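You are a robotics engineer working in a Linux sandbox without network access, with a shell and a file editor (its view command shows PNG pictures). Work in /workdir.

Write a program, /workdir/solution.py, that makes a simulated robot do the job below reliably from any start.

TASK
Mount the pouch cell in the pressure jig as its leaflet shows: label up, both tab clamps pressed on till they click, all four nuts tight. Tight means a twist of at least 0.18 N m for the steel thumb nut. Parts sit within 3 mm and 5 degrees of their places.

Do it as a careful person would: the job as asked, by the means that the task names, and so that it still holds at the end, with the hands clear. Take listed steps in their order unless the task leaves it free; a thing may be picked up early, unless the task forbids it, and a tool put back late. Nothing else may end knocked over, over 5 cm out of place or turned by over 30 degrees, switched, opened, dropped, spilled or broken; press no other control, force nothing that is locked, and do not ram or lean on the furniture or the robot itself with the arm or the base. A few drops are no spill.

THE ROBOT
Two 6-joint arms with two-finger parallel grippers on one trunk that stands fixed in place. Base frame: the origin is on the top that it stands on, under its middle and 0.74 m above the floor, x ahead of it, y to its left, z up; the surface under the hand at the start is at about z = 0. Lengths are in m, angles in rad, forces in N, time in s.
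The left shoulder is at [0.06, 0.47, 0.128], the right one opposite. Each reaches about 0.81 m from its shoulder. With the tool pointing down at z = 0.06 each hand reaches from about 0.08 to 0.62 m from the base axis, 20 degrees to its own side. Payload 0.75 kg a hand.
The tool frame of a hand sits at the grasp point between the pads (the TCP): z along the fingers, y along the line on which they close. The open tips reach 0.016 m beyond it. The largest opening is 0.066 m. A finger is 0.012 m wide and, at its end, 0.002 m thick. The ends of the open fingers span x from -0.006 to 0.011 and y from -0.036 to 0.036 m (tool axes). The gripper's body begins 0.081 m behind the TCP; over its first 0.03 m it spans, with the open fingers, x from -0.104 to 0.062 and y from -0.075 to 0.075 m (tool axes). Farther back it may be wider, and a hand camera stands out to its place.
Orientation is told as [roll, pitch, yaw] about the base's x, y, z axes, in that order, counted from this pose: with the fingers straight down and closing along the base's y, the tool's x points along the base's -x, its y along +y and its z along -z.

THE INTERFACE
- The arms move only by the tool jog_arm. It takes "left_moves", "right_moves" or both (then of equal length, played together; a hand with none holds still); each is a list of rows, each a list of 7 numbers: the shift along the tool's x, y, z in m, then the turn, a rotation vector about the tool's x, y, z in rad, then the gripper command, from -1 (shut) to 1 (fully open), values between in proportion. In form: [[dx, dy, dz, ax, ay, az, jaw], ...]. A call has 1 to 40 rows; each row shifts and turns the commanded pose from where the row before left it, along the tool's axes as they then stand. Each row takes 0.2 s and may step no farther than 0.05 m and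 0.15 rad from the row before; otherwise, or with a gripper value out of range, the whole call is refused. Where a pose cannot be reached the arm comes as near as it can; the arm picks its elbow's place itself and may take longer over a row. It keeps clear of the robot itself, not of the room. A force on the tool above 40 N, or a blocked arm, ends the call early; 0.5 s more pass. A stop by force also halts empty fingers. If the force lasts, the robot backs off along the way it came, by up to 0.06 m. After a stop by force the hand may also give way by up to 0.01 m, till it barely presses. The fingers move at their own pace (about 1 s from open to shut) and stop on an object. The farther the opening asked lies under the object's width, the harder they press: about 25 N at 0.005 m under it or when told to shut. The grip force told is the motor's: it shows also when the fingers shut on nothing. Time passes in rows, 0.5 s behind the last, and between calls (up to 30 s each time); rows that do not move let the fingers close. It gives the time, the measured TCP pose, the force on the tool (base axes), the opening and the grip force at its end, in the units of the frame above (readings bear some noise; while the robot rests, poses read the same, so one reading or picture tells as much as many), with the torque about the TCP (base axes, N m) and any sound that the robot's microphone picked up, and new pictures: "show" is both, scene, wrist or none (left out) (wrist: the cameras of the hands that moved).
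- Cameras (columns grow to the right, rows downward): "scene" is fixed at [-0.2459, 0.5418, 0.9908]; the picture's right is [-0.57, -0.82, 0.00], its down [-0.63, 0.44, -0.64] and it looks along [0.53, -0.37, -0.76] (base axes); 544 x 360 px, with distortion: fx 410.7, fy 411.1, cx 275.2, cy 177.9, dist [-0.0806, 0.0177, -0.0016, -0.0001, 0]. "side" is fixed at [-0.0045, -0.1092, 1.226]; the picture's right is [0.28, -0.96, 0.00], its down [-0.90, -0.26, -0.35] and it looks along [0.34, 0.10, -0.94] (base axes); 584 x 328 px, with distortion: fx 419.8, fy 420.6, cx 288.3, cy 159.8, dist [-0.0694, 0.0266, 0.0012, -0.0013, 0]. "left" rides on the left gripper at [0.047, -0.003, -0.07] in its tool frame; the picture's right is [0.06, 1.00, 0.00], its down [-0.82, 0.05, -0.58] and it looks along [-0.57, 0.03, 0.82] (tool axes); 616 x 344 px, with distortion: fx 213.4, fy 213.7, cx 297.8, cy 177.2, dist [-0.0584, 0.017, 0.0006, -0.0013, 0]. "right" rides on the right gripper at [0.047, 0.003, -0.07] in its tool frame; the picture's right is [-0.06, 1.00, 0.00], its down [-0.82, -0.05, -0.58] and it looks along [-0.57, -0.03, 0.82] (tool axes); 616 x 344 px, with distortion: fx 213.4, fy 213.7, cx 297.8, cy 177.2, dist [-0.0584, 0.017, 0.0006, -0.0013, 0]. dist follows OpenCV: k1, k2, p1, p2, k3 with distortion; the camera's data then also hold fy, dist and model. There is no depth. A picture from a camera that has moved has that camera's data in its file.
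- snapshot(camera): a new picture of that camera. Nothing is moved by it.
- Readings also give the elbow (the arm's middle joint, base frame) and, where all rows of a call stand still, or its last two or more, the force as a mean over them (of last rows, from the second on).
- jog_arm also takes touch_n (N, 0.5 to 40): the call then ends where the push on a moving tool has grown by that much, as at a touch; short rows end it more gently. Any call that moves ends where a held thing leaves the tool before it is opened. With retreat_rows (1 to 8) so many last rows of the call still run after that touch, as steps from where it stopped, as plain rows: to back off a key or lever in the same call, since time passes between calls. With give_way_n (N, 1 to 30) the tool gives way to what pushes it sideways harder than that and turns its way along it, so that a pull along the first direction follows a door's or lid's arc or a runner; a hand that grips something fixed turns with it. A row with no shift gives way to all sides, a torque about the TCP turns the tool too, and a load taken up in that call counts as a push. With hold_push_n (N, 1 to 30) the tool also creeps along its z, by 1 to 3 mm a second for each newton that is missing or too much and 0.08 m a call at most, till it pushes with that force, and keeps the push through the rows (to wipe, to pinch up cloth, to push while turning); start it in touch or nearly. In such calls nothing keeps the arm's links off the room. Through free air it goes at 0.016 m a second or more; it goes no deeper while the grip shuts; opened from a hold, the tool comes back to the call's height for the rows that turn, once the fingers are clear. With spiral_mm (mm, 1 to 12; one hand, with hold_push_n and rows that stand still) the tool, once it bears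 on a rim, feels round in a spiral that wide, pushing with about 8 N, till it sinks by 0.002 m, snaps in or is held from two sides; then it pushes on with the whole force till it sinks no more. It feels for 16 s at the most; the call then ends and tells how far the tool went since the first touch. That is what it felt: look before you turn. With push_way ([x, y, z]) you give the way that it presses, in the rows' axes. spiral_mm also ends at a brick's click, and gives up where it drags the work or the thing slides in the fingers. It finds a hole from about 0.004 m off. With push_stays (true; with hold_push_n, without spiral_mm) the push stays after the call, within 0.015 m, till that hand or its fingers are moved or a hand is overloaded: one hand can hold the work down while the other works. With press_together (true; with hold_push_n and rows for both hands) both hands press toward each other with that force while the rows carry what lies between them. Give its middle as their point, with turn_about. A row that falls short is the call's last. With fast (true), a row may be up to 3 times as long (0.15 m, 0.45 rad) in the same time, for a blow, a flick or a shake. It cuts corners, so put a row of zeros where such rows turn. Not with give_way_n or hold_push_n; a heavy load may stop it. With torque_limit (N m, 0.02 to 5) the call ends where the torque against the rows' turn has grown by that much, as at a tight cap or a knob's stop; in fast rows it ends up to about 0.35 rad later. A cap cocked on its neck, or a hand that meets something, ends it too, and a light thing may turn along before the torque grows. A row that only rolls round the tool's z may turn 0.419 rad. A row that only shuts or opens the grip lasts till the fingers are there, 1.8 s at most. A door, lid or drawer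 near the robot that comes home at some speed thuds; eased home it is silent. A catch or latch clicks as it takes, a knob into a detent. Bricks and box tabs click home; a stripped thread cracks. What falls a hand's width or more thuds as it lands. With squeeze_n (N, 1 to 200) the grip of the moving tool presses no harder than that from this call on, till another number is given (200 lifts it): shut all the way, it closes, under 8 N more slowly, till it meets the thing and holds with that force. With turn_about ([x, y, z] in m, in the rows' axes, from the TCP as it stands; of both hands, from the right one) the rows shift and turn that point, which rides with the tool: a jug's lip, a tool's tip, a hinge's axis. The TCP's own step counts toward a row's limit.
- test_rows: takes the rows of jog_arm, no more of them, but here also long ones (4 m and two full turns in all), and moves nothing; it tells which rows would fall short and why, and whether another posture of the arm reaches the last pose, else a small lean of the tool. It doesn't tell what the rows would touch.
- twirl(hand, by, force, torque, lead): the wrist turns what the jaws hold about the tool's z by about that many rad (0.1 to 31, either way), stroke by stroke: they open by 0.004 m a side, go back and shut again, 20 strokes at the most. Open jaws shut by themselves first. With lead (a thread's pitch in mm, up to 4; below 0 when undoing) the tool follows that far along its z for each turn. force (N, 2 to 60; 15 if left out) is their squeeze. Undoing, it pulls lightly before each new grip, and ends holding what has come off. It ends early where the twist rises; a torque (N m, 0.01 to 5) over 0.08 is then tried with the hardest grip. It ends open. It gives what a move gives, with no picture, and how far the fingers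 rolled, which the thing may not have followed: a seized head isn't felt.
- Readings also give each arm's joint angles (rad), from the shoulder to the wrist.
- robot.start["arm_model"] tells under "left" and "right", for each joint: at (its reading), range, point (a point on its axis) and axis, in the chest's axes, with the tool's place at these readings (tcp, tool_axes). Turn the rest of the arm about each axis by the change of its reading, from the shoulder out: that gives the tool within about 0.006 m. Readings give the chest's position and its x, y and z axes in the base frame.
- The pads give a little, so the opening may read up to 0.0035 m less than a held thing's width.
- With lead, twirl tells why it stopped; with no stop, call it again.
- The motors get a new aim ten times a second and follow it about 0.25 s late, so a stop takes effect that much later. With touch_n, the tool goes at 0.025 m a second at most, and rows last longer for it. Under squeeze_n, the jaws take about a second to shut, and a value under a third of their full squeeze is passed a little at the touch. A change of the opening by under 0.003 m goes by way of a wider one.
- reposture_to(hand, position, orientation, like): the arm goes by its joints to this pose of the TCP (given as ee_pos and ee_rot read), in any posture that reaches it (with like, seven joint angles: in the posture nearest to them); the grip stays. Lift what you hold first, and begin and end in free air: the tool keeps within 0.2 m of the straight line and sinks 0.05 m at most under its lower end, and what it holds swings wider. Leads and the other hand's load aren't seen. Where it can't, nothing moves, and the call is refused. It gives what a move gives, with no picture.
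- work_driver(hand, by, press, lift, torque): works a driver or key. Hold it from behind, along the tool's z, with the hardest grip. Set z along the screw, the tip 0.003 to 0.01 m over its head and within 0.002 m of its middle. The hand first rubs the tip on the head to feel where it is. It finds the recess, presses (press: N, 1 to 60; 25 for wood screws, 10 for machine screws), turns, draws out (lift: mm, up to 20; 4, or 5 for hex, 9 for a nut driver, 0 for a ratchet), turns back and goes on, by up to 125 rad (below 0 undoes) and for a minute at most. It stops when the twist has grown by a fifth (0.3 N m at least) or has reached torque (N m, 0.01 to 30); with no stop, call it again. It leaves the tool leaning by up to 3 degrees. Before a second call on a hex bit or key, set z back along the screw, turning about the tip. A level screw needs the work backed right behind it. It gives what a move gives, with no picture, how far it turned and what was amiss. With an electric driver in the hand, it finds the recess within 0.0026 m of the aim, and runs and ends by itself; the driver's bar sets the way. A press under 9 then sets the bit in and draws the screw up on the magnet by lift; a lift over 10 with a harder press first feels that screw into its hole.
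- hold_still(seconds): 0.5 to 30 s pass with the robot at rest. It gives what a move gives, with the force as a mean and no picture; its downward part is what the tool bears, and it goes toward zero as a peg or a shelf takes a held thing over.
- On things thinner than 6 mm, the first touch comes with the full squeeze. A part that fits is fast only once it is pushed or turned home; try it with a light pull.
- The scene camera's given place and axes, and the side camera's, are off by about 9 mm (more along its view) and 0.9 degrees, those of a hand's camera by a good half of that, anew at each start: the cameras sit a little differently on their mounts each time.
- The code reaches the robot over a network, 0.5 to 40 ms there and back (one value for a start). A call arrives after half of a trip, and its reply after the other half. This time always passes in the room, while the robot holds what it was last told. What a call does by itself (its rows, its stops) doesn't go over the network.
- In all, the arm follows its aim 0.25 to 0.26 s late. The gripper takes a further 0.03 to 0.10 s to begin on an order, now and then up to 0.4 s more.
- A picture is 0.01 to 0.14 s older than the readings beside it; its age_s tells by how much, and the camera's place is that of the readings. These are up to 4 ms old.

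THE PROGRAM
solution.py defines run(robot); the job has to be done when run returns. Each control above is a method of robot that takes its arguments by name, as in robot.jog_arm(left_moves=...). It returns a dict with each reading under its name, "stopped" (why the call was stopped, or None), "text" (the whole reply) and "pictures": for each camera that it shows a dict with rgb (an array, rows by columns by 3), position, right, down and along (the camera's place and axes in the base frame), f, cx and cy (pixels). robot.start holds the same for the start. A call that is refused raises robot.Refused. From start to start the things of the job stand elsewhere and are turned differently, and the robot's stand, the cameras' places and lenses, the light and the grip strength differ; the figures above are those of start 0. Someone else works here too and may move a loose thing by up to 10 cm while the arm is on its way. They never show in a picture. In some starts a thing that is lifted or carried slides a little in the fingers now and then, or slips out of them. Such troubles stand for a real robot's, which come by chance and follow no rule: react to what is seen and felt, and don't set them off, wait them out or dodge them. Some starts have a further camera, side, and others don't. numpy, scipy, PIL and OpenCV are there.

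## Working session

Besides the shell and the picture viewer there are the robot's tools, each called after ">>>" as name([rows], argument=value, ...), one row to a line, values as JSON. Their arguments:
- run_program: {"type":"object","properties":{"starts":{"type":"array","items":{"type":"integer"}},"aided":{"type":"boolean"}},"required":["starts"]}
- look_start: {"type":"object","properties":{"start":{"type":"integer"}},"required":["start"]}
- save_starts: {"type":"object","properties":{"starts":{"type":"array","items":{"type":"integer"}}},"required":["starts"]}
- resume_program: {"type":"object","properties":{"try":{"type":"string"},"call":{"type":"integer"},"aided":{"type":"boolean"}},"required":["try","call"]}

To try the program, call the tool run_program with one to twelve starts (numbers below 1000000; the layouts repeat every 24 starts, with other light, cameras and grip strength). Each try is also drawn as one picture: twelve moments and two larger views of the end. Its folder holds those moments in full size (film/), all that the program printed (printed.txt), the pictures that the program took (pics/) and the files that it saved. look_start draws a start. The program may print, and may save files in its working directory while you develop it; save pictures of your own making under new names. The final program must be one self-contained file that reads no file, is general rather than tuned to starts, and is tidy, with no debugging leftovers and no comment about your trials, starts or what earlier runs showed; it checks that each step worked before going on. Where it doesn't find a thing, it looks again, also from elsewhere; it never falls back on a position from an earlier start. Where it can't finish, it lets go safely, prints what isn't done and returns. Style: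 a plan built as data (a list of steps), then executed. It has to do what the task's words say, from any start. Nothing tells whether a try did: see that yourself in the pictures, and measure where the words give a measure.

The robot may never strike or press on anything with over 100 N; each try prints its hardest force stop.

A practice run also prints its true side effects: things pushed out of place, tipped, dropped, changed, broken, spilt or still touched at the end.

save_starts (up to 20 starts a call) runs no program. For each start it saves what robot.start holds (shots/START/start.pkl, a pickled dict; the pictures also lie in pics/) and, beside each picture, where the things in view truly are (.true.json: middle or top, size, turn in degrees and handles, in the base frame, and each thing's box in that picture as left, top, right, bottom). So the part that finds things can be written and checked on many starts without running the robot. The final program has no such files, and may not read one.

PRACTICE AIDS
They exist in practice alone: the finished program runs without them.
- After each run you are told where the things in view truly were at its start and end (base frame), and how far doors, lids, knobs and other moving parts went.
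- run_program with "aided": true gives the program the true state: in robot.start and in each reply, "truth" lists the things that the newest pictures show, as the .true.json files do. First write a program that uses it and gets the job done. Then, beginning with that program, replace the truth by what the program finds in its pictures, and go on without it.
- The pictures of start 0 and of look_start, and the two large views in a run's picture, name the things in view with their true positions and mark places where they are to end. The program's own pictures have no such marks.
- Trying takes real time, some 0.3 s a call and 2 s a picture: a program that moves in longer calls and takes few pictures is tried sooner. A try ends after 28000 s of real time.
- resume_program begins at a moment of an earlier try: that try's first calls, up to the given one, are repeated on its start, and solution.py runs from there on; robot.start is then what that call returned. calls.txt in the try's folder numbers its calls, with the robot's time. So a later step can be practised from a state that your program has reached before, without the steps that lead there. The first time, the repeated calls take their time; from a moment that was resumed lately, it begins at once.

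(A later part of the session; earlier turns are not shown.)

```bash
cd /workdir && ls && wc -l src/* dev/*
```

```text
build.py
dev
mont.py
pics
runs
shots
solution.py
src
start0
v
  158 src/10_geometry.py
  167 src/20_shapes.py
   95 src/25_parts.py
  124 src/30_camera.py
  150 src/40_fit.py
  149 src/45_search.py
   67 src/60_arm.py
   10 dev/a1.py
    7 dev/a2.py
   62 dev/a3.py
   33 dev/col.py
   16 dev/cov.py
   28 dev/det.py
   16 dev/gauge.py
   81 dev/lib0.py
   96 dev/load.py
   25 dev/rec.py
   71 dev/sfm.py
    9 dev/t1.py
   14 dev/t2.py
   12 dev/t3.py
   14 dev/t4.py
   14 dev/t5.py
   10 dev/t6.py
   24 dev/t7.py
   31 dev/t8.py
   12 dev/t9.py
   19 dev/x1.py
   11 dev/x2.py
 1525 total
```

```bash
cd /workdir && cat src/10_geometry.py src/20_shapes.py
```

```text
import functools
import itertools
from dataclasses import dataclass, field

import cv2
import numpy as np
from scipy.spatial.transform import Rotation

cv2.setNumThreads(1)

MM = 0.001
DEG = np.pi / 180
HAND = "left"
UP = np.array([0.0, 0.0, 1.0])


class Trouble(Exception):
    """An attempt did not work; the message says what was seen or felt."""


# ---------------------------------------------------------------- geometry

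def rot(vector):
    return Rotation.from_rotvec(vector).as_matrix()


def rotvec(matrix):
    return Rotation.from_matrix(matrix).as_rotvec()


def about(axis, angle):
    """Rotation about the x (0), y (1) or z (2) axis."""
    i, j = (axis + 1) % 3, (axis + 2) % 3
    matrix = np.eye(3)
    matrix[i, i] = matrix[j, j] = np.cos(angle)
    matrix[j, i] = np.sin(angle)
    matrix[i, j] = -matrix[j, i]
    return matrix


def frame(position=(0, 0, 0), rotation=None):
    pose = np.eye(4)
    pose[:3, 3] = position
    if rotation is not None:
        pose[:3, :3] = rotation
    return pose


def inverse(pose):
    return frame(-pose[:3, :3].T @ pose[:3, 3], pose[:3, :3].T)


def carry(pose, points):
    return np.asarray(points) @ pose[:3, :3].T + pose[:3, 3]


def twist(vector):
    """Pose from a shift and a rotation vector."""
    return frame(vector[:3], rot(vector[3:]))


def untwist(pose):
    return np.r_[pose[:3, 3], rotvec(pose[:3, :3])]


def shifted(pose, offset):
    return frame(pose[:3, 3] + offset, pose[:3, :3])


def length(vectors):
    return np.linalg.norm(vectors, axis=-1)


def unit(vectors):
    return vectors / np.maximum(length(vectors), 1e-12)[..., None]


def wrap(angle):
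    return (angle + np.pi) % (2 * np.pi) - np.pi


def lean(pose):
    """Angle between a pose's z axis and the vertical, whichever way up."""
    return np.arccos(min(1.0, abs(pose[2, 2])))


def pointing_down(position, yaw, pitch=0.0, roll=0.0):
    """Tool pose whose camera faces `yaw`; a positive pitch swings the tips that way."""
    return frame(position, about(2, yaw) @ about(0, roll) @ about(1, np.pi - pitch))


class Kinematics:
    """The arm as a waist, two links and a spherical wrist."""

    JOINTS = [0, 1, 3, 4, 5, 6]

    def __init__(self, start):
        model = start["arm_model"][HAND]
        points, axes, at, self.limits = (
            np.array(model[key])[self.JOINTS] for key in ("point", "axis", "at", "range"))
        self.sense = np.sign(axes[0, 2])
        self.shoulder = points[1] + start["chest position"]
        upper = about(2, -self.sense * at[0]) @ (points[2] - points[1])
        self.crank = np.arctan2(upper[0], upper[2]) - at[1]
        self.upper = length(upper)
        self.fore = length(points[4] - points[2])
        self.hand = length(model["tcp"] - points[4])

    def forward(self, q):
        waist = about(2, self.sense * q[0])
        fore = waist @ about(1, q[1] + q[2])
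        tool = fore @ about(2, self.sense * q[3]) @ about(1, q[4]) @ about(2, self.sense * q[5])
        upper = waist @ about(1, q[1] + self.crank)
        reach = self.upper * upper[:, 2] + self.fore * fore[:, 2] + self.hand * tool[:, 2]
        return frame(self.shoulder + reach, tool)

    def solve(self, pose, margin=0.12):
        """Joint angles for a tool pose, elbow up, or None if it is out of reach."""
        wrist = pose[:3, 3] - self.hand * pose[:3, 2] - self.shoulder
        cosine = (wrist @ wrist - self.upper ** 2 - self.fore ** 2) / (2 * self.upper * self.fore)
        if abs(cosine) > np.cos(0.2):
            return None
        bend = np.arccos(cosine)
        swing = np.arctan2(np.hypot(*wrist[:2]), wrist[2]) - np.arctan2(
            self.fore * np.sin(bend), self.upper + self.fore * cosine)
        waist = np.arctan2(wrist[1], wrist[0])
        rest = (about(2, waist) @ about(1, swing + bend)).T @ pose[:3, :3]
        q = np.array([self.sense * waist, swing - self.crank, bend + self.crank,
                      self.sense * np.arctan2(rest[1, 2], rest[0, 2]),
                      np.arccos(np.clip(rest[2, 2], -1, 1)),
                      self.sense * np.arctan2(rest[2, 1], -rest[2, 0])])
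        inside = (q > self.limits[:, 0] + margin) & (q < self.limits[:, 1] - margin)
        return q if inside.all() and q[4] > 0.25 and abs(q[3]) < 1.6 else None

    def jacobian(self, q):
        pose = self.forward(q)
        columns = []
        for step in 1e-5 * np.eye(6):
            moved = self.forward(q + step)
            spin = moved[:3, :3] @ pose[:3, :3].T
            columns.append([*(moved - pose)[:3, 3], spin[2, 1], spin[0, 2], spin[1, 0]])
        return np.array(columns).T / 1e-5

    def read(self, reply):
        """Joint angles from a reply, sharpened by its more finely given tool pose."""
        q = np.array(reply[HAND + "_joint angles"])[self.JOINTS]
        pose = self.forward(q)
        told = Rotation.from_euler("xyz", reply[HAND + "_ee_rot"]).as_matrix() @ about(1, np.pi)
        weight = np.array([5, 5, 5, 1, 1, 1])
        miss = weight * np.r_[reply[HAND + "_ee_pos"] - pose[:3, 3], rotvec(told @ pose[:3, :3].T)]
        slope = weight[:, None] * self.jacobian(q)
        return q + np.linalg.solve(slope.T @ slope + np.eye(6), slope.T @ miss)

    def bearing(self, position):
        return np.arctan2(position[1] - self.shoulder[1], position[0] - self.shoulder[0])

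    def distance(self, position):
        return length(position[:2] - self.shoulder[:2])


# ---------------------------------------------------------------- shapes

# Ranges of hue (degrees), saturation and brightness in a picture balanced on the blue mat.
ANY = (-999, 999)
MAT_RGB = np.array([73, 100, 131])
COLOURS = {
    "red": ((-25, 8.5), (0.38, 9), (35, 999)),
    "orange": ((8.5, 19), (0.48, 9), (50, 999)),
    "copper": ((13, 31), (0.25, 9), (80, 999)),
    "amber": ((30, 44), (0.35, 9), (90, 999)),
    "brass": ((22, 62), (0.25, 9), (20, 999)),
    "yellow": ((41, 53), (0.5, 9), (50, 999)),
    "mat": ((205, 216.5), (0.3, 0.55), (60, 999)),
    "blue": ((217, 240), (0.36, 9), (15, 999)),
    "black": (ANY, ANY, (-99, 68)),
    "hole": (ANY, ANY, (-99, 72)),
    "steel": (ANY, (-9, 0.32), (40, 999)),
    "metal": (ANY, (-9, 0.22), (62, 999)),
    "white": (ANY, (-9, 0.3), (135, 999)),
}


def likeness(hsv, ranges):
    """How well colours fall into a colour's ranges, from 0 to 1."""
    ranges = np.float32(ranges)
    inside = np.minimum(hsv - ranges[..., 0], ranges[..., 1] - hsv) / np.float32([5, 0.14, 40])
    return np.clip(0.5 + np.minimum(np.minimum(inside[..., 0], inside[..., 1]), inside[..., 2]), 0, 1)


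@dataclass
class Piece:
    """A convex solid or a flat mark, sampled along its edges and over its faces."""
    colour: str
    planes: np.ndarray      # bounding planes; none for a flat mark
    points: np.ndarray      # points on the edges
    tangents: np.ndarray    # the edge's direction at each point
    flanks: np.ndarray      # the normals of the two faces that meet there
    radii: np.ndarray       # not zero for a point of a cylinder's axis that stands for its side
    spots: np.ndarray       # points on the faces


def fractions(size, step):
    count = max(1, int(size / step + 0.63))
    return ((np.arange(count) + 0.5) / count)[:, None]


def face_spots(a, b, c, d):
    step = np.clip(np.sqrt(length(b - a) * length(d - a)) / 5, 2 * MM, 8 * MM)
    along, across = fractions(length(b - a), step), fractions(length(d - a), step)[:, None]
    return ((a + along * (b - a)) * (1 - across) + (d + along * (c - d)) * across).reshape(-1, 3)


def face_planes(bottom, top):
    corners = np.vstack([bottom, bottom[:1], top[:1]])
    normals = np.vstack([unit(np.cross(np.roll(bottom, -1, 0) - bottom, top - bottom)), -UP, UP])
    return np.c_[normals, -(normals * corners).sum(1)]


def rectangle(x, y, z):
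    (x0, x1), (y0, y1) = sorted(x), sorted(y)
    return MM * np.array([[x0, y0, z], [x1, y0, z], [x1, y1, z], [x0, y1, z]])


def block(colour, x, y, z, top=None):
    """A box from its ranges in mm; `top` gives other x and y ranges at the upper end."""
    bottom, top = rectangle(x, y, z[0]), rectangle(*(top or (x, y)), z[1])
    lines, flanks, faces, planes = list(zip(top, np.roll(top, -1, 0))), [(UP, -UP)] * 4, [top], np.zeros((0, 4))
    if z[1] > z[0]:
        planes = face_planes(bottom, top)
        sides = planes[:4, :3]
        lines += [*zip(bottom, np.roll(bottom, -1, 0)), *zip(bottom, top)]
        flanks = [*zip(sides, [UP] * 4), *zip(sides, [-UP] * 4), *zip(sides, np.roll(sides, 1, 0))]
        faces += [bottom, *zip(bottom, np.roll(bottom, -1, 0), np.roll(top, -1, 0), top)]
    runs = [a + fractions(length(b - a), 2 * MM + length(b - a) / 60) * (b - a) for a, b in lines]
    counts = [len(run) for run in runs]
    return Piece(colour, planes, np.vstack(runs), np.repeat([unit(b - a) for a, b in lines], counts, axis=0),
                 np.repeat(flanks, counts, axis=0), np.zeros(sum(counts)),
                 np.vstack([face_spots(*face) for face in faces]))


def spokes(count):
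    angles = np.arange(count) * 2 * np.pi / count
    return np.c_[np.cos(angles), np.sin(angles), np.zeros(count)]


def barrel(colour, centre, radius, z):
    """An upright cylinder from its middle, radius and range of height in mm."""
    rim = spokes(4 * int(3.1 + radius / 2.5))
    bottom, top, radius = MM * np.r_[centre, z[0]], MM * np.r_[centre, z[1]], MM * radius
    lid = radius * np.vstack([0.3 * spokes(3), 0.7 * spokes(len(rim) // 2)])
    if z[1] == z[0]:
        return Piece(colour, np.zeros((0, 4)), top + radius * rim, np.cross(UP, rim),
                     np.array([(UP, -UP)] * len(rim)), np.zeros(len(rim)), top + 0.7 * lid)
    axis = bottom + fractions(length(top - bottom), 3 * MM) * (top - bottom)
    ring = radius * spokes(12)
    return Piece(colour, face_planes(bottom + ring, top + ring),
                 np.vstack([bottom + radius * rim, top + radius * rim, axis, axis]),
                 np.vstack([np.cross(UP, rim)] * 2 + [UP] * 2 * len(axis)),
                 np.array([(side, end) for end in (-UP, UP) for side in rim] + [(UP, -UP)] * 2 * len(axis)),
                 np.repeat([0, radius, -radius], [2 * len(rim), len(axis), len(axis)]),
                 np.vstack([bottom + lid, top + lid, (axis[::2, None] + ring).reshape(-1, 3)]))


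def patch(colour, x, y, z):
    return block(colour, x, y, (z, z))


def disc(colour, centre, radius, z):
    return barrel(colour, centre, radius, (z, z))


def span(middle, half):
    return middle - half, middle + half


class Shape:
    """Pieces joined to one rigid thing."""

    def __init__(self, *pieces):
        self.pieces = pieces
        for name in ("planes", "points", "tangents", "flanks", "radii"):
            setattr(self, name, np.concatenate([getattr(piece, name) for piece in pieces]))
        counts = [len(piece.points) for piece in pieces]
        self.middles = np.repeat([piece.points.mean(0) for piece in pieces], counts, axis=0)
        self.paints = np.repeat(np.float32([COLOURS[piece.colour] for piece in pieces]), counts, axis=0)
        self.firsts = np.cumsum([0] + [len(piece.planes) for piece in pieces if len(piece.planes)])[:-1]
        spots = [piece.spots[~painted_over(piece.spots, pieces[i + 1:])] for i, piece in enumerate(pieces)]
        self.spots = np.vstack(spots)
        self.colours = np.repeat([piece.colour for piece in pieces], [len(group) for group in spots])
        self.skin = np.vstack([self.points[self.radii == 0], self.spots])
        self.size = length(self.skin).max()

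    def heights(self, points):
        return (points @ self.planes[:, :3].T + self.planes[:, 3]).astype(np.float32)

    def distance(self, points):
        """About how far points lie outside the shape."""
        return np.maximum.reduceat(self.heights(points), self.firsts, axis=1).min(1)

    def hides(self, points, eye):
        """Whether the shape stands between each point and the eye."""
        here, there = self.heights(points) + np.float32(0.1 * MM), self.heights(eye)
        crossing = here / (here - there + np.float32(1e-12))
        enters = np.where(here > 0, np.where(there > 0, np.float32(2), crossing), 0)
        leaves = np.where((here <= 0) & (there > 0), crossing, 1)
        return (np.maximum.reduceat(enters, self.firsts, axis=1)
                < np.minimum.reduceat(leaves, self.firsts, axis=1)).any(1)

    def outline(self, eye):
        """The edge points, with those of cylinders where the eye sees their sides."""
        toward = (eye - self.points) * [1, 1, 0]
        sine = np.clip(np.abs(self.radii) / np.maximum(length(toward), 1e-6), 0, 1)[:, None]
        toward = unit(toward)
        return (self.points + np.abs(self.radii)[:, None] * sine * toward
                + self.radii[:, None] * np.sqrt(1 - sine ** 2) * toward[:, [1, 0, 2]] * [-1, 1, 0])


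def painted_over(spots, later_pieces):
    """Which spots lie under one of the flat marks among the later pieces."""
    covered = np.zeros(len(spots), bool)
    for piece in later_pieces:
        if not len(piece.planes):
            low, high = piece.points.min(0) - 0.6 * MM, piece.points.max(0) + 0.6 * MM
            covered |= ((spots > low) & (spots < high)).all(1)
    return covered
```

```bash
cd /workdir && cat src/25_parts.py src/30_camera.py
```

```text
@functools.cache
def fingers(opening_mm):
    """Both fingers in the tool frame."""
    pieces = []
    for side in (-1, 1):
        tip, root = (side * (opening_mm / 2 + np.array(y)) for y in ((0, 1.2), (4.8, 25)))
        pieces += [block("black", (-20, 19.3), root, (-38, 15.5), top=((-1, 9), tip)),
                   block("black", (-26, 21), root, (-49, -38), top=((-20, 19.3), root)),
                   block("black", (-26, 27), root, (-80, -52))]
    return Shape(*pieces)


POSTS = [(-50, -30), (50, 30), (50, -30), (-50, 30)]
POST_HEIGHT = 83


def jig_shape():
    pieces = [block("metal", span(0, 64.8), (-89.8, 44.8), (-12.5, 0)),
              block("metal", span(0, 12), (31, 39), (0, 22)), block("metal", span(0, 6), (-39, -31), (0, 22))]
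    for x, y in POSTS:
        pieces += [barrel("steel", (x, y), 3.85, (0, POST_HEIGHT - 0.4)),
                   block("metal", np.sign(x) * np.array([26, 33]), np.sign(y) * np.array([17.5, 26.5]), (0, 22))]
    for side, colour in ((1, "red"), (-1, "black")):
        pieces += [block(colour, span(16 * side, 8.85), (-69.2, -50.5), (0, 11)),
                   block(colour, span(16 * side, 8.85), (-81, -69.2), (0, 14)),
                   block("brass", span(16 * side, 7.1), (-68.3, -50.8), (11, 12.2)),
                   patch(colour, span(44 * side, 5.4), span(-70, 1.1), 0)]
    return Shape(*pieces)


def cell_shape():
    pieces = [block("metal", span(0, 24.8), span(0, 29.7), (0.8, 9.5)),
              patch("white", span(0, 22), (-10, 26), 10), patch("amber", span(0, 22), (-26, -10), 10)]
    for side, colour in ((1, "metal"), (-1, "copper")):
        pieces += [patch(colour, span(16 * side, 4.4), (-66, -36), 4.7),
                   patch("amber", span(16 * side, 5.4), (-36, -30.5), 5)]
    return Shape(*pieces)


def plate_shape(colour, knob, height):
    return Shape(block(colour, span(0, 61.9), span(0, 41.9), (0.3, 8)), barrel(knob, (0, 0), 11, (8, height - 0.4)),
                 *[disc("hole", post, 4.55, 8) for post in POSTS])


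def clamp_shape(colour):
    marks = [patch("white", span(0, 4.2), span(-2.8, 0.9), 18)]
    if colour == "red":
        marks.append(patch("white", span(0, 0.9), span(-2.8, 4.2), 18))
    return Shape(block(colour, span(0, 9.1), span(0, 13), (0.5, 17.5)),
                 block("brass", span(0, 5), (-8, -5), (-9, 0.5)), *marks)


def tube_shape(colour, radius, bore, height):
    return Shape(barrel(colour, (0, 0), radius, (0.3, height - 0.3)),
                 disc("hole", (0, 0), bore, 0), disc("hole", (0, 0), bore, height))


@dataclass(eq=False)
class Kind:
    name: str
    count: int
    shape: Shape
    period: float           # the turn about its z axis after which it is the same again; 0 if round
    tips: tuple = ()        # other ways to lie than upright, as (axis, degrees)
    foot: float = 0.0       # how far its lowest edge is above what it stands on
    surround: str = ""      # the colour that it always stands on, if any

    def rests(self):
        """Poses over a floor at height zero, for each way to lie and to be turned."""
        for axis, degrees in [(0, 0), *self.tips]:
            tipped = about(axis, degrees * DEG)
            skin = self.shape.skin @ tipped.T
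            middle = (skin.min(0) + skin.max(0)) / 2
            lying = frame([*-middle[:2], self.foot - skin[:, 2].min()], tipped)
            period = self.period if degrees == 0 else 2 * np.pi
            count = int(period * length((skin - middle)[:, :2]).max() / (8 * MM)) + 1
            for yaw in np.arange(count) * period / count:
                yield frame(rotation=about(2, yaw)) @ lying


CLAMP_TIPS = ((0, -25), (0, 90), (0, -90), (0, 180), (1, 90), (1, -90))
JIG = Kind("jig base", 1, jig_shape(), 2 * np.pi, foot=3.5 * MM)
TOP_PLATE = Kind("top plate", 1, plate_shape("black", "yellow", 30), np.pi)
PRESSURE_PLATE = Kind("pressure plate", 1, plate_shape("metal", "metal", 27), np.pi)
CELL = Kind("pouch cell", 1, cell_shape(), 2 * np.pi)
PAD = Kind("silicone pad", 2, Shape(block("orange", span(0, 24.9), span(0, 29.9), (0.4, 7.7))), np.pi)
HOLDER = Kind("clamp holder", 2, Shape(block("black", span(0, 16), span(0, 20), (0, 10))), np.pi, surround="mat")
RED_CLAMP = Kind("red tab clamp", 1, clamp_shape("red"), 2 * np.pi, CLAMP_TIPS)
BLACK_CLAMP = Kind("black tab clamp", 1, clamp_shape("black"), 2 * np.pi, CLAMP_TIPS)
SPRING = Kind("spring", 4, tube_shape("blue", 7.8, 4.5, 30), 0, ((0, 90),))
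NUT = Kind("thumb nut", 4, tube_shape("metal", 13.9, 4.1, 14), 0, ((0, 30),))
PEG = Kind("peg", 4, Shape(barrel("steel", (0, 0), 3, (0, 14))), 0, surround="mat")
KINDS = [JIG, TOP_PLATE, PRESSURE_PLATE, CELL, PAD, HOLDER, RED_CLAMP, BLACK_CLAMP, SPRING, NUT, PEG]


# ---------------------------------------------------------------- camera

class Rig:
    """Where the tool and its camera truly are for given joint readings."""

    MOUNT = twist(np.array([0.04729, -0.00281, -0.07007, -0.4899, -0.4619, 1.4595]))

    def __init__(self, start):
        self.kinematics = Kinematics(start)
        self.gains = np.ones(3, np.float32)
        self.adopt(np.zeros(12))
        shot = start["pictures"][HAND]
        self.lens = np.array([[shot["f"], 0, shot["cx"] - 0.5], [0, shot["fy"], shot["cy"] - 0.5], [0, 0, 1]])
        self.size = shot["rgb"].shape[1::-1]
        self.maps = cv2.initUndistortRectifyMap(
            self.lens, np.array(shot["dist"]), None, self.lens, self.size, cv2.CV_32FC1)
        grid = np.dstack(np.meshgrid(*map(range, self.size)))
        self.pixel_rays = np.float32(self.rays(grid.reshape(-1, 2))).reshape(*grid.shape[:2], 3)

    def adopt(self, errors):
        self.errors = errors
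        self.mount = twist(errors[6:]) @ self.MOUNT
        self.masks = {}

    def tool(self, q):
        return self.kinematics.forward(q + self.errors[:6])

    def joints(self, pose, margin=0.12):
        q = self.kinematics.solve(pose, margin)
        return None if q is None else q - self.errors[:6]

    def rays(self, pixels):
        return unit(np.c_[pixels, np.ones(len(pixels))] @ np.linalg.inv(self.lens).T)

    def beside_fingers(self, opening_mm):
        """Mask of the pixels that the fingers leave free."""
        if opening_mm not in self.masks:
            mask = np.zeros(self.size[::-1], np.uint8)
            mask[3:-3, 3:-3] = 255
            rim = 4 if self.errors.any() else 24
            for piece in fingers(opening_mm).pieces:
                image = carry(inverse(self.mount), piece.points) @ self.lens.T
                image = image[image[:, 2] > 0.004]
                outline = cv2.convexHull((image[:, :2] / image[:, 2:]).round().astype(np.int32))
                cv2.fillConvexPoly(mask, outline, 0)
                cv2.polylines(mask, [outline], True, 0, rim)
            self.masks[opening_mm] = mask
        return self.masks[opening_mm]

    def balance(self, views):
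        """Sets the colour gains so that the mat shows in its own colour."""
        colours = np.vstack([view.rgb[view.open_pixels() > 0][::7] for view in views]).astype(float)
        red, green, blue = colours.T
        self.gains = np.float32(MAT_RGB / np.median(colours[(blue > 1.25 * red) & (green > 1.15 * red)], axis=0))

    def hsv(self, rgb):
        hsv = cv2.cvtColor(np.float32(rgb * self.gains), cv2.COLOR_RGB2HSV)
        hsv[..., 0] -= 360 * (hsv[..., 0] > 300)
        return hsv


class View:
    """An undistorted picture of the hand camera with the readings it was taken at."""

    def __init__(self, rig, reply):
        self.rig = rig
        self.q = rig.kinematics.read(reply)
        self.opening = reply[HAND + "_opening"]
        self.rgb = cv2.remap(reply["pictures"][HAND]["rgb"], *rig.maps, cv2.INTER_CUBIC)
        self.place()

    def place(self):
        self.tool = self.rig.tool(self.q)
        self.camera = self.tool @ self.rig.mount
        self.eye = self.camera[:3, 3]
        self.projection = self.rig.lens @ inverse(self.camera)[:3]

    def open_pixels(self):
        return self.rig.beside_fingers(round(self.opening / MM))

    def pixels(self, points):
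        """Where points show, and whether that is in the picture and clear of the fingers."""
        projection = self.projection
        image = points @ projection[:, :3].T + projection[:, 3]
        pixels = image[:, :2] / np.maximum(image[:, 2:], 1e-3)
        column, row = np.clip(pixels, 0, np.array(self.rig.size) - 1).round().astype(int).T
        return pixels, (image[:, 2] > 0.02) & (self.open_pixels()[row, column] > 0)

    def sample(self, pixels):
        flat = pixels.reshape(len(pixels), -1, 2).astype(np.float32)
        colours = cv2.remap(self.rgb, flat, None, cv2.INTER_CUBIC, borderMode=cv2.BORDER_REPLICATE)
        return colours.reshape(*pixels.shape[:-1], 3).astype(np.float32)

    def features(self):
        """Rays and descriptors of keypoints, found in the picture as seen from straight above."""
        lens = np.array([[260.0, 0, 400], [0, 260, 400], [0, 0, 1]])
        upright = lens @ about(0, np.pi) @ self.camera[:3, :3] @ np.linalg.inv(self.rig.lens)
        grey = cv2.warpPerspective(cv2.cvtColor(self.rgb, cv2.COLOR_RGB2GRAY), upright, (800, 800),
                                   flags=cv2.INTER_CUBIC, borderMode=cv2.BORDER_REPLICATE)
        mask = cv2.erode(cv2.warpPerspective(self.open_pixels(), upright, (800, 800)), np.ones((9, 9)))
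        points, marks = cv2.SIFT_create(1200, contrastThreshold=0.015,
                                        enable_precise_upscale=True).detectAndCompute(grey, mask)
        pixels = cv2.perspectiveTransform(np.array([[p.pt for p in points]]), np.linalg.inv(upright))[0]
        headings = np.array([p.angle for p in points]) * DEG
        return self.rig.rays(pixels), headings, np.sqrt(marks / marks.sum(1, keepdims=True))


def match_features(views):
    """Pairs of rays that show the same spot: both view numbers and both rays."""
    features = [view.features() for view in views]
    pairs = []
    for i, j in itertools.combinations(range(len(views)), 2):
        if length(views[i].eye - views[j].eye) < 0.02:
            continue
        (rays_a, headings_a, marks_a), (rays_b, headings_b, marks_b) = features[i], features[j]
        unlike = 1 - marks_a @ marks_b.T
        nearest = unlike.argmin(1)
        two = np.partition(unlike, 1, axis=1)
        sure = ((unlike.argmin(0)[nearest] == np.arange(len(nearest))) & (two[:, 0] < 0.55 * two[:, 1])
                & (np.abs(wrap(headings_a - headings_b[nearest])) < 0.5))
        pairs += [(i, j, a, b) for a, b in zip(rays_a[sure], rays_b[nearest[sure]])]
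    return [np.array(column) for column in zip(*pairs)]
```

```bash
cd /workdir && cat src/40_fit.py src/45_search.py src/60_arm.py
```

```text
# ---------------------------------------------------------------- fitting shapes to pictures

@dataclass
class Edges:
    """What was met on search lines across a shape's visible edge points."""
    points: np.ndarray
    pixels: np.ndarray
    across: np.ndarray      # each line's direction in the picture
    slopes: np.ndarray      # pixels along the line per shift and turn of the shape
    offsets: np.ndarray     # where on the line the picture has edges
    support: np.ndarray     # how clear each of them is, with the right colour inside
    pull: np.ndarray        # the same, but less where that colour goes on outside


def in_sight(view, points, blockers):
    """Pixels of points, and which of them none of the (shape, pose) blockers hides."""
    pixels, seen = view.pixels(points)
    ahead = unit(points - view.eye)
    for shape, pose in blockers:
        away = pose[:3, 3] - view.eye
        near = seen & (away @ away - (ahead @ away) ** 2 < shape.size ** 2)
        if near.any():
            back = inverse(pose)
            seen[near] = ~shape.hides(carry(back, points[near]), carry(back, view.eye))
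    return pixels, seen


def find_edges(view, shape, pose, blockers, reach):
    """Searches `reach` pixels either way across each visible edge point."""
    eye = carry(inverse(pose), view.eye)
    outline = shape.outline(eye)
    points = carry(pose, outline)
    pixels, seen = in_sight(view, points, [(shape, pose), *blockers])
    normals = np.cross(unit(outline - eye), shape.tangents)
    seen &= length(normals) > 0.2
    if not seen.any():
        return None
    outward = np.where((normals * (outline - shape.middles)).sum(1, keepdims=True) < 0, -1, 1)
    contour = (np.einsum("nij,nj->ni", shape.flanks, eye - outline).prod(1) < 0)[seen, None]
    points, pixels, normals = points[seen], pixels[seen], (outward * normals)[seen] @ pose[:3, :3].T
    across = normals @ view.camera[:3, :2]
    gain = view.rig.lens[0, 0] / ((points - view.eye) @ view.camera[:3, 2] * length(across))
    slopes = gain[:, None] * np.c_[normals, np.cross(points - pose[:3, 3], normals)]

    across = unit(across)
    steps = np.arange(-2 * reach - 3, 2 * reach + 4) / 2
    lanes = (across[:, ::-1] * [-1, 1])[:, None] * np.array([-1.0, 0, 1])[:, None]
    strips = view.sample((pixels[:, None] + lanes)[:, :, None] + across[:, None, None] * steps[:, None])
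    profile = strips.mean(1)
    change = ((profile[:, 3:-1] - profile[:, 1:-3]) ** 2 - (strips[:, 2] - strips[:, 0])[:, 2:-2] ** 2).mean(2)
    strength = np.sqrt(np.maximum(change, 0))
    before, peak, after = strength[:, :-2], strength[:, 1:-1], strength[:, 2:]
    offsets = steps[3:-3] + np.clip(0.25 * (after - before) / np.maximum(2 * peak - before - after, 1e-6), -1, 1)
    contrast = (peak / (2.5 + 0.04 * profile[:, 3:-3].mean(2))) ** 2 * (peak > before) * (peak >= after)
    painted = likeness(view.rig.hsv(profile), shape.paints[seen, None])
    support = contrast / (1 + contrast) * (0.25 + 0.75 * np.where(
        contour, painted[:, :-6], np.maximum(painted[:, :-6], painted[:, 6:])))
    return Edges(points, pixels, across, slopes, offsets, support, support * (1 - 0.65 * painted[:, 6:]))


def edges_in(views, shape, pose, blockers, reach):
    return [edges for view in views if (edges := find_edges(view, shape, pose, blockers, reach))]


def doubt_of(sideways_mm, up_mm, tilt_deg, turn_deg):
    """Covariance of a pose, as shift and turn in base axes."""
    return np.diag(np.r_[MM * np.array([sideways_mm, sideways_mm, up_mm]),
                         DEG * np.array([tilt_deg, tilt_deg, turn_deg])] ** 2)


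def fit(shape, pose, views, blockers, doubt, reaches=(6, 3, 2)):
    """The pose near the given one at which the shape's edges lie on those of the pictures."""
    guess, firmness = pose, np.linalg.inv(doubt)
    for reach in reaches:
        found = edges_in(views, shape, pose, blockers, reach)
        if not found:
            break
        slopes, offsets, pull = (np.vstack([getattr(edges, name) for edges in found])
                                 for name in ("slopes", "offsets", "pull"))
        strayed = np.r_[(pose - guess)[:3, 3], rotvec(pose[:3, :3] @ guess[:3, :3].T)]
        change = np.zeros(6)
        for width in np.geomspace(reach / 2, max(0.5, reach / 6), 8):
            shares = pull * np.exp(-0.5 * ((offsets - (slopes @ change)[:, None]) / width) ** 2)
            total = shares.sum(1) + 1e-9
            weighted = slopes.T * total / (total + 0.3) / (2 * width) ** 2
            change = np.linalg.solve(weighted @ slopes + firmness,
                                     weighted @ ((shares * offsets).sum(1) / total) - firmness @ strayed)
        pose = frame(pose[:3, 3] + change[:3], rot(change[3:]) @ pose[:3, :3])
    return pose


def agreement(shape, pose, views, blockers):
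    """How well the pictures show the shape's edges and colours at a pose, from 0 to 1."""
    found = edges_in(views, shape, pose, blockers, 2)
    met = np.concatenate([np.zeros(5)] + [(edges.support * np.exp(-0.5 * (edges.offsets / 0.8) ** 2)).max(1)
                                          for edges in found])
    colours, shown = [], []
    for view in views:
        pixels, seen = in_sight(view, carry(pose, shape.spots), [(shape, pose), *blockers])
        if seen.any():
            colours.append(shape.colours[seen])
            shown.append(view.rig.hsv(view.sample(pixels[seen])[None])[0])
    if not colours:
        return 0.0
    colours, shown = np.concatenate(colours), np.concatenate(shown)
    names, counts = np.unique(colours, return_counts=True)
    right = [likeness(shown[colours == name], COLOURS[name]).mean() for name in names]
    return met.mean() * np.exp(np.average(np.log(0.1 + 0.9 * np.array(right)), weights=np.sqrt(counts)))


def calibrate(rig, views, matches, anchor=None):
    """Finds the joint and mount errors under which the rays of matched features meet.

    An anchor, a (shape, pose) of known size, fixes the scale better. Gives the number of features that agree.
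    """
    first, second, rays_a, rays_b = matches
    marks = []
    for view in views if anchor else []:
        if edges := find_edges(view, *anchor, [], 2):
            best = np.argmax(edges.pull / (1 + edges.offsets ** 2), axis=1)[:, None]
            clear = np.take_along_axis(edges.support, best, 1)[:, 0] > 0.5
            pixels = edges.pixels + edges.across * np.take_along_axis(edges.offsets, best, 1)
            marks.append((view, edges.points[clear], pixels[clear], edges.across[clear]))

    def misses(errors):
        rig.adopt(errors[:12])
        for each in views:
            each.place()
        cameras = np.array([each.camera for each in views])
        a = np.einsum("nij,nj->ni", cameras[first, :3, :3], rays_a)
        b = np.einsum("nij,nj->ni", cameras[second, :3, :3], rays_b)
        base = cameras[second, :3, 3] - cameras[first, :3, 3]
        across_a, across_b = np.cross(base, a), np.cross(base, b)
        gaps = [rig.lens[0, 0] * (across_a * b).sum(1) / np.hypot(length(across_a), length(across_b))]
        for each, points, seen_at, across in marks:
            image = carry(each.projection @ twist(errors[12:]), points)
            gaps.append(0.4 * ((image[:, :2] / image[:, 2:] - seen_at) * across).sum(1))
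        return np.concatenate(gaps)

    doubt = np.array([0.002, 0.03, 0.03, 0.06, 0.05, 0.05] + [0.004] * 3 + [0.007] * 3 + [0.1] * 6)
    errors = np.r_[rig.errors, np.zeros(6)]
    for scale in [*np.geomspace(12, 0.35, 0 if anchor else 16), *[0.35] * 5]:
        miss = misses(errors)
        slope = np.array([misses(errors + step) - miss for step in 1e-6 * np.eye(18)]) / 1e-6
        weighted = slope / (scale * (1 + (miss / (2 * scale)) ** 2)) ** 2
        errors = errors - np.linalg.solve(weighted @ slope.T + np.diag(doubt ** -2),
                                          weighted @ miss + errors / doubt ** 2)
    return np.count_nonzero(np.abs(misses(errors)[:len(first)]) < 0.6)


# ---------------------------------------------------------------- searching

class Evidence:
    """For a grid of points over the table: how far the views agree on each colour there."""

    CELL, LAYER, LAYERS, RIM = 2 * MM, 4 * MM, 11, 50
    FLOORS = (0.0, 6 * MM)

    def __init__(self, views, low, high):
        self.low = np.array(low)
        columns, rows = ((np.array(high) - low) / self.CELL).astype(int) + 1
        sums = np.zeros((self.LAYERS, rows, columns, len(COLOURS) + 1), np.float32)
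        for view in views:
            hsv = view.rig.hsv(view.rgb)
            steepness = np.maximum(-view.rig.pixel_rays @ np.float32(view.camera[2, :3]), 0)
            weight = (view.open_pixels() > 0) * steepness ** 4 * np.float32(0.25 / view.eye[2]) ** 2
            planes = cv2.merge([weight * likeness(hsv, ranges) for ranges in COLOURS.values()] + [weight])
            for level, layer in enumerate(sums):
                grid = [[self.CELL, 0, low[0]], [0, self.CELL, low[1]], [0, 0, level * self.LAYER], [0, 0, 1]]
                layer += cv2.warpPerspective(planes, view.projection @ grid, (columns, rows),
                                             flags=cv2.INTER_LINEAR | cv2.WARP_INVERSE_MAP)
        self.shares = {colour: np.uint8(255 * sums[..., i] / (sums[..., -1] + 0.02))
                       for i, colour in enumerate(COLOURS)}
        self.shares = {colour: np.pad(share, [(0, 0)] + 2 * [(self.RIM, self.RIM)])
                       for colour, share in self.shares.items()}
        self.places = self.low + self.CELL * np.dstack(np.meshgrid(range(columns), range(rows)))

    def mean(self, colour, points):
        """For each place: the mean share of the colour at these offsets from it."""
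        rows, columns = self.places.shape[:2]
        total = np.zeros((rows, columns), np.uint16)
        for x, y, z in np.round(points / [self.CELL, self.CELL, self.LAYER]).astype(int) + [self.RIM, self.RIM, 0]:
            total += self.shares[colour][min(max(z, 0), self.LAYERS - 1), y:y + rows, x:x + columns]
        return total / np.float32(255 * len(points))

    def match(self, kind, pose):
        """For each place: how like the kind, lying so, the colours are."""
        shape, colour = kind.shape, kind.shape.pieces[0].colour
        seen = ~shape.hides(shape.spots, carry(inverse(pose), 10 * UP))
        spots, colours = carry(pose, shape.spots[seen]), shape.colours[seen]
        means = [self.mean(name, thinned(spots[colours == name], 20)) for name in np.unique(colours)]
        score = np.prod(np.array(means) + 0.03, axis=0) ** np.float32(1 / len(means)) * np.sqrt(
            self.mean(colour, thinned(spots[colours == colour], 20)))
        outline = carry(pose, shape.skin)
        around = outline[np.argmax(outline @ spokes(12).T, axis=0)] + 7 * MM * spokes(12)
        around[:, 2] = outline[:, 2].max()
        if kind.surround:
            score *= self.mean(kind.surround, around)
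        return score if colour == "metal" else score * (1 - 0.8 * self.mean(colour, around))

    def proposals(self, kind, free, count):
        """Groups of likely poses at the `count` likeliest of the free places."""
        peaks = []
        for rest, floor in itertools.product(kind.rests(), self.FLOORS):
            pose = shifted(rest, floor * UP)
            score = cv2.GaussianBlur(self.match(kind, pose), (0, 0), 0.8) * free
            for _ in range(count):
                _, best, _, (x, y) = cv2.minMaxLoc(score)
                peaks.append((best, self.places[y, x], shifted(pose, [*self.places[y, x], 0])))
                cv2.circle(score, (x, y), 7, 0, -1)
        groups = []
        for best, place, pose in sorted(peaks, key=lambda peak: -peak[0]):
            poses = next((poses for middle, poses in groups if length(middle - place) < 14 * MM), None)
            if poses is not None:
                poses.append(pose)
            elif best > 0.08:
                groups.append((place, [pose]))
        return [poses for _, poses in groups[:count]]


def thinned(points, count):
    return points[np.random.default_rng(0).permutation(len(points))[:count]]


@dataclass(eq=False)
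class Body:
    kind: Kind
    pose: np.ndarray
    score: float = 0.0
    seat: np.ndarray = None     # once mounted, its pose on the jig

    @property
    def middle(self):
        return carry(self.pose, self.kind.shape.middles[0])


class Bench:
    """What is known to lie where."""

    CONVINCING = 0.2

    def __init__(self):
        self.bodies = []

    def loose(self, kind):
        return [body for body in self.bodies if body.kind is kind and body.seat is None]

    def near(self, place, reach, but=None):
        """(shape, pose) of the bodies that come within reach of a place."""
        return [(body.kind.shape, body.pose) for body in self.bodies
                if body is not but and length((body.pose[:3, 3] - place)[:2]) < reach + body.kind.shape.size]

    def examine(self, kind, poses, views):
        """The body that fits best when starting from the given poses."""
        views = best_views(views, carry(poses[0], kind.shape.spots), 5)
        blockers = self.near(poses[0][:3, 3], 0.06)
        distinct = []
        for pose in poses:
            if not any(alike(kind, pose, other) for other in distinct):
                distinct.append(pose)
        fitted = [fit(kind.shape, pose, views, blockers, doubt_of(5, 5, 12, 12))
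                  for pose in distinct[:2 + 2 * len(kind.tips)]]
        return max((Body(kind, pose, agreement(kind.shape, pose, views, blockers)) for pose in fitted),
                   key=lambda body: body.score)

    def search(self, kind, evidence, views):
        """Adds those of a kind that are still missing, as far as the views show them."""
        missing = kind.count - sum(body.kind is kind for body in self.bodies)
        if not missing:
            return
        free = np.ones(evidence.places.shape[:2], np.uint8)
        for body in self.bodies:
            cells = (carry(body.pose, body.kind.shape.skin)[:, :2] - evidence.low) / evidence.CELL
            cv2.fillConvexPoly(free, cv2.convexHull(cells.round().astype(np.int32)), 0)
        found = [self.examine(kind, poses, views) for poses in evidence.proposals(kind, free, 2 * missing + 1)]
        self.last=found
        for body in sorted(found, key=lambda body: -body.score):
            if missing and body.score > self.CONVINCING and not self.occupied(body.middle):
                self.bodies.append(body)
                missing -= 1

    def occupied(self, point):
        return any(shape.distance(carry(inverse(pose), point[None]))[0] < 2 * MM
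                   for shape, pose in self.near(point, 0.0))


def alike(kind, pose, other):
    turn = inverse(other) @ pose
    angle = length(rotvec(turn[:3, :3])) if kind.period else lean(turn)
    return length(turn[:3, 3]) < 5 * MM and angle * kind.shape.size < 5 * MM


def best_views(views, points, count):
    def worth(view):
        return view.pixels(points)[1].mean() * view.eye[2] / length(view.eye - points.mean(0)) ** 3

    return sorted(views, key=worth)[-count:]


# ---------------------------------------------------------------- moving the arm

WIDEST = 0.066


class Arm:
    """Drives the soft, sticking joints to true tool poses."""

    STICKING = 0.001 * np.array([2.0, 10.0, 7.5, 2.5, 3.5, 3.0])

    def __init__(self, robot):
        self.robot = robot
        self.rig = Rig(robot.start)
        self.jaws = WIDEST
        self.take(robot.start)
        self.aim = self.q

    def take(self, reply):
        self.reply = reply
        self.q = self.rig.kinematics.read(reply)
        self.opening = reply[HAND + "_opening"]
        if reply["stopped"] or "now the measured" in reply["text"]:
            self.aim = self.q

    @property
    def tool(self):
        return self.rig.tool(self.q)

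    def joints(self, pose):
        q = self.rig.joints(pose, 0.04)
        if q is None:
            raise Trouble("the arm does not reach the pose it needs")
        return q

    def play(self, aims, **options):
        """One row for each set of joint angles."""
        forward = self.rig.kinematics.forward
        poses = [forward(q) for q in [self.aim, *aims]]
        jaw = float(np.clip(2 * self.jaws / WIDEST - 1, -1, 1))
        rows = [[*untwist(inverse(a) @ b).tolist(), jaw] for a, b in zip(poses, poses[1:])]
        self.aim = aims[-1]
        self.take(self.robot.jog_arm(**{HAND + "_moves": rows}, **options))

    def look(self):
        return View(self.rig, {**self.reply, "pictures": self.robot.snapshot(camera=HAND)["pictures"]})

    def swing(self, *poses, step=0.04, turn=0.36):
        """Moves quickly through poses, by the joints."""
        aims = [self.aim]
        for pose in poses:
            start, goal = aims[-1], self.joints(pose)
            way = [self.rig.tool(q) for q in np.linspace(start, goal, 9)]
            hops = np.array([untwist(inverse(a) @ b) for a, b in zip(way, way[1:])])
            count = int(8 * max(length(hops[:, :3]).max() / step, length(hops[:, 3:]).max() / turn)) + 1
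            aims += list(np.linspace(start, goal, count + 1)[1:])
        lead = self.lead(goal - start)
        aims[-1:] = [goal + lead, goal + lead, goal]
        for first in range(1, len(aims), 40):
            self.play(aims[first:first + 40], fast=True)
            if self.reply["stopped"]:
                raise Trouble("the arm was stopped on its way: " + self.reply["stopped"])

    def lead(self, change):
        """How far the aim must lead each joint to make it move by that change."""
        return self.STICKING * np.clip(change / 0.001, -1, 1)
```

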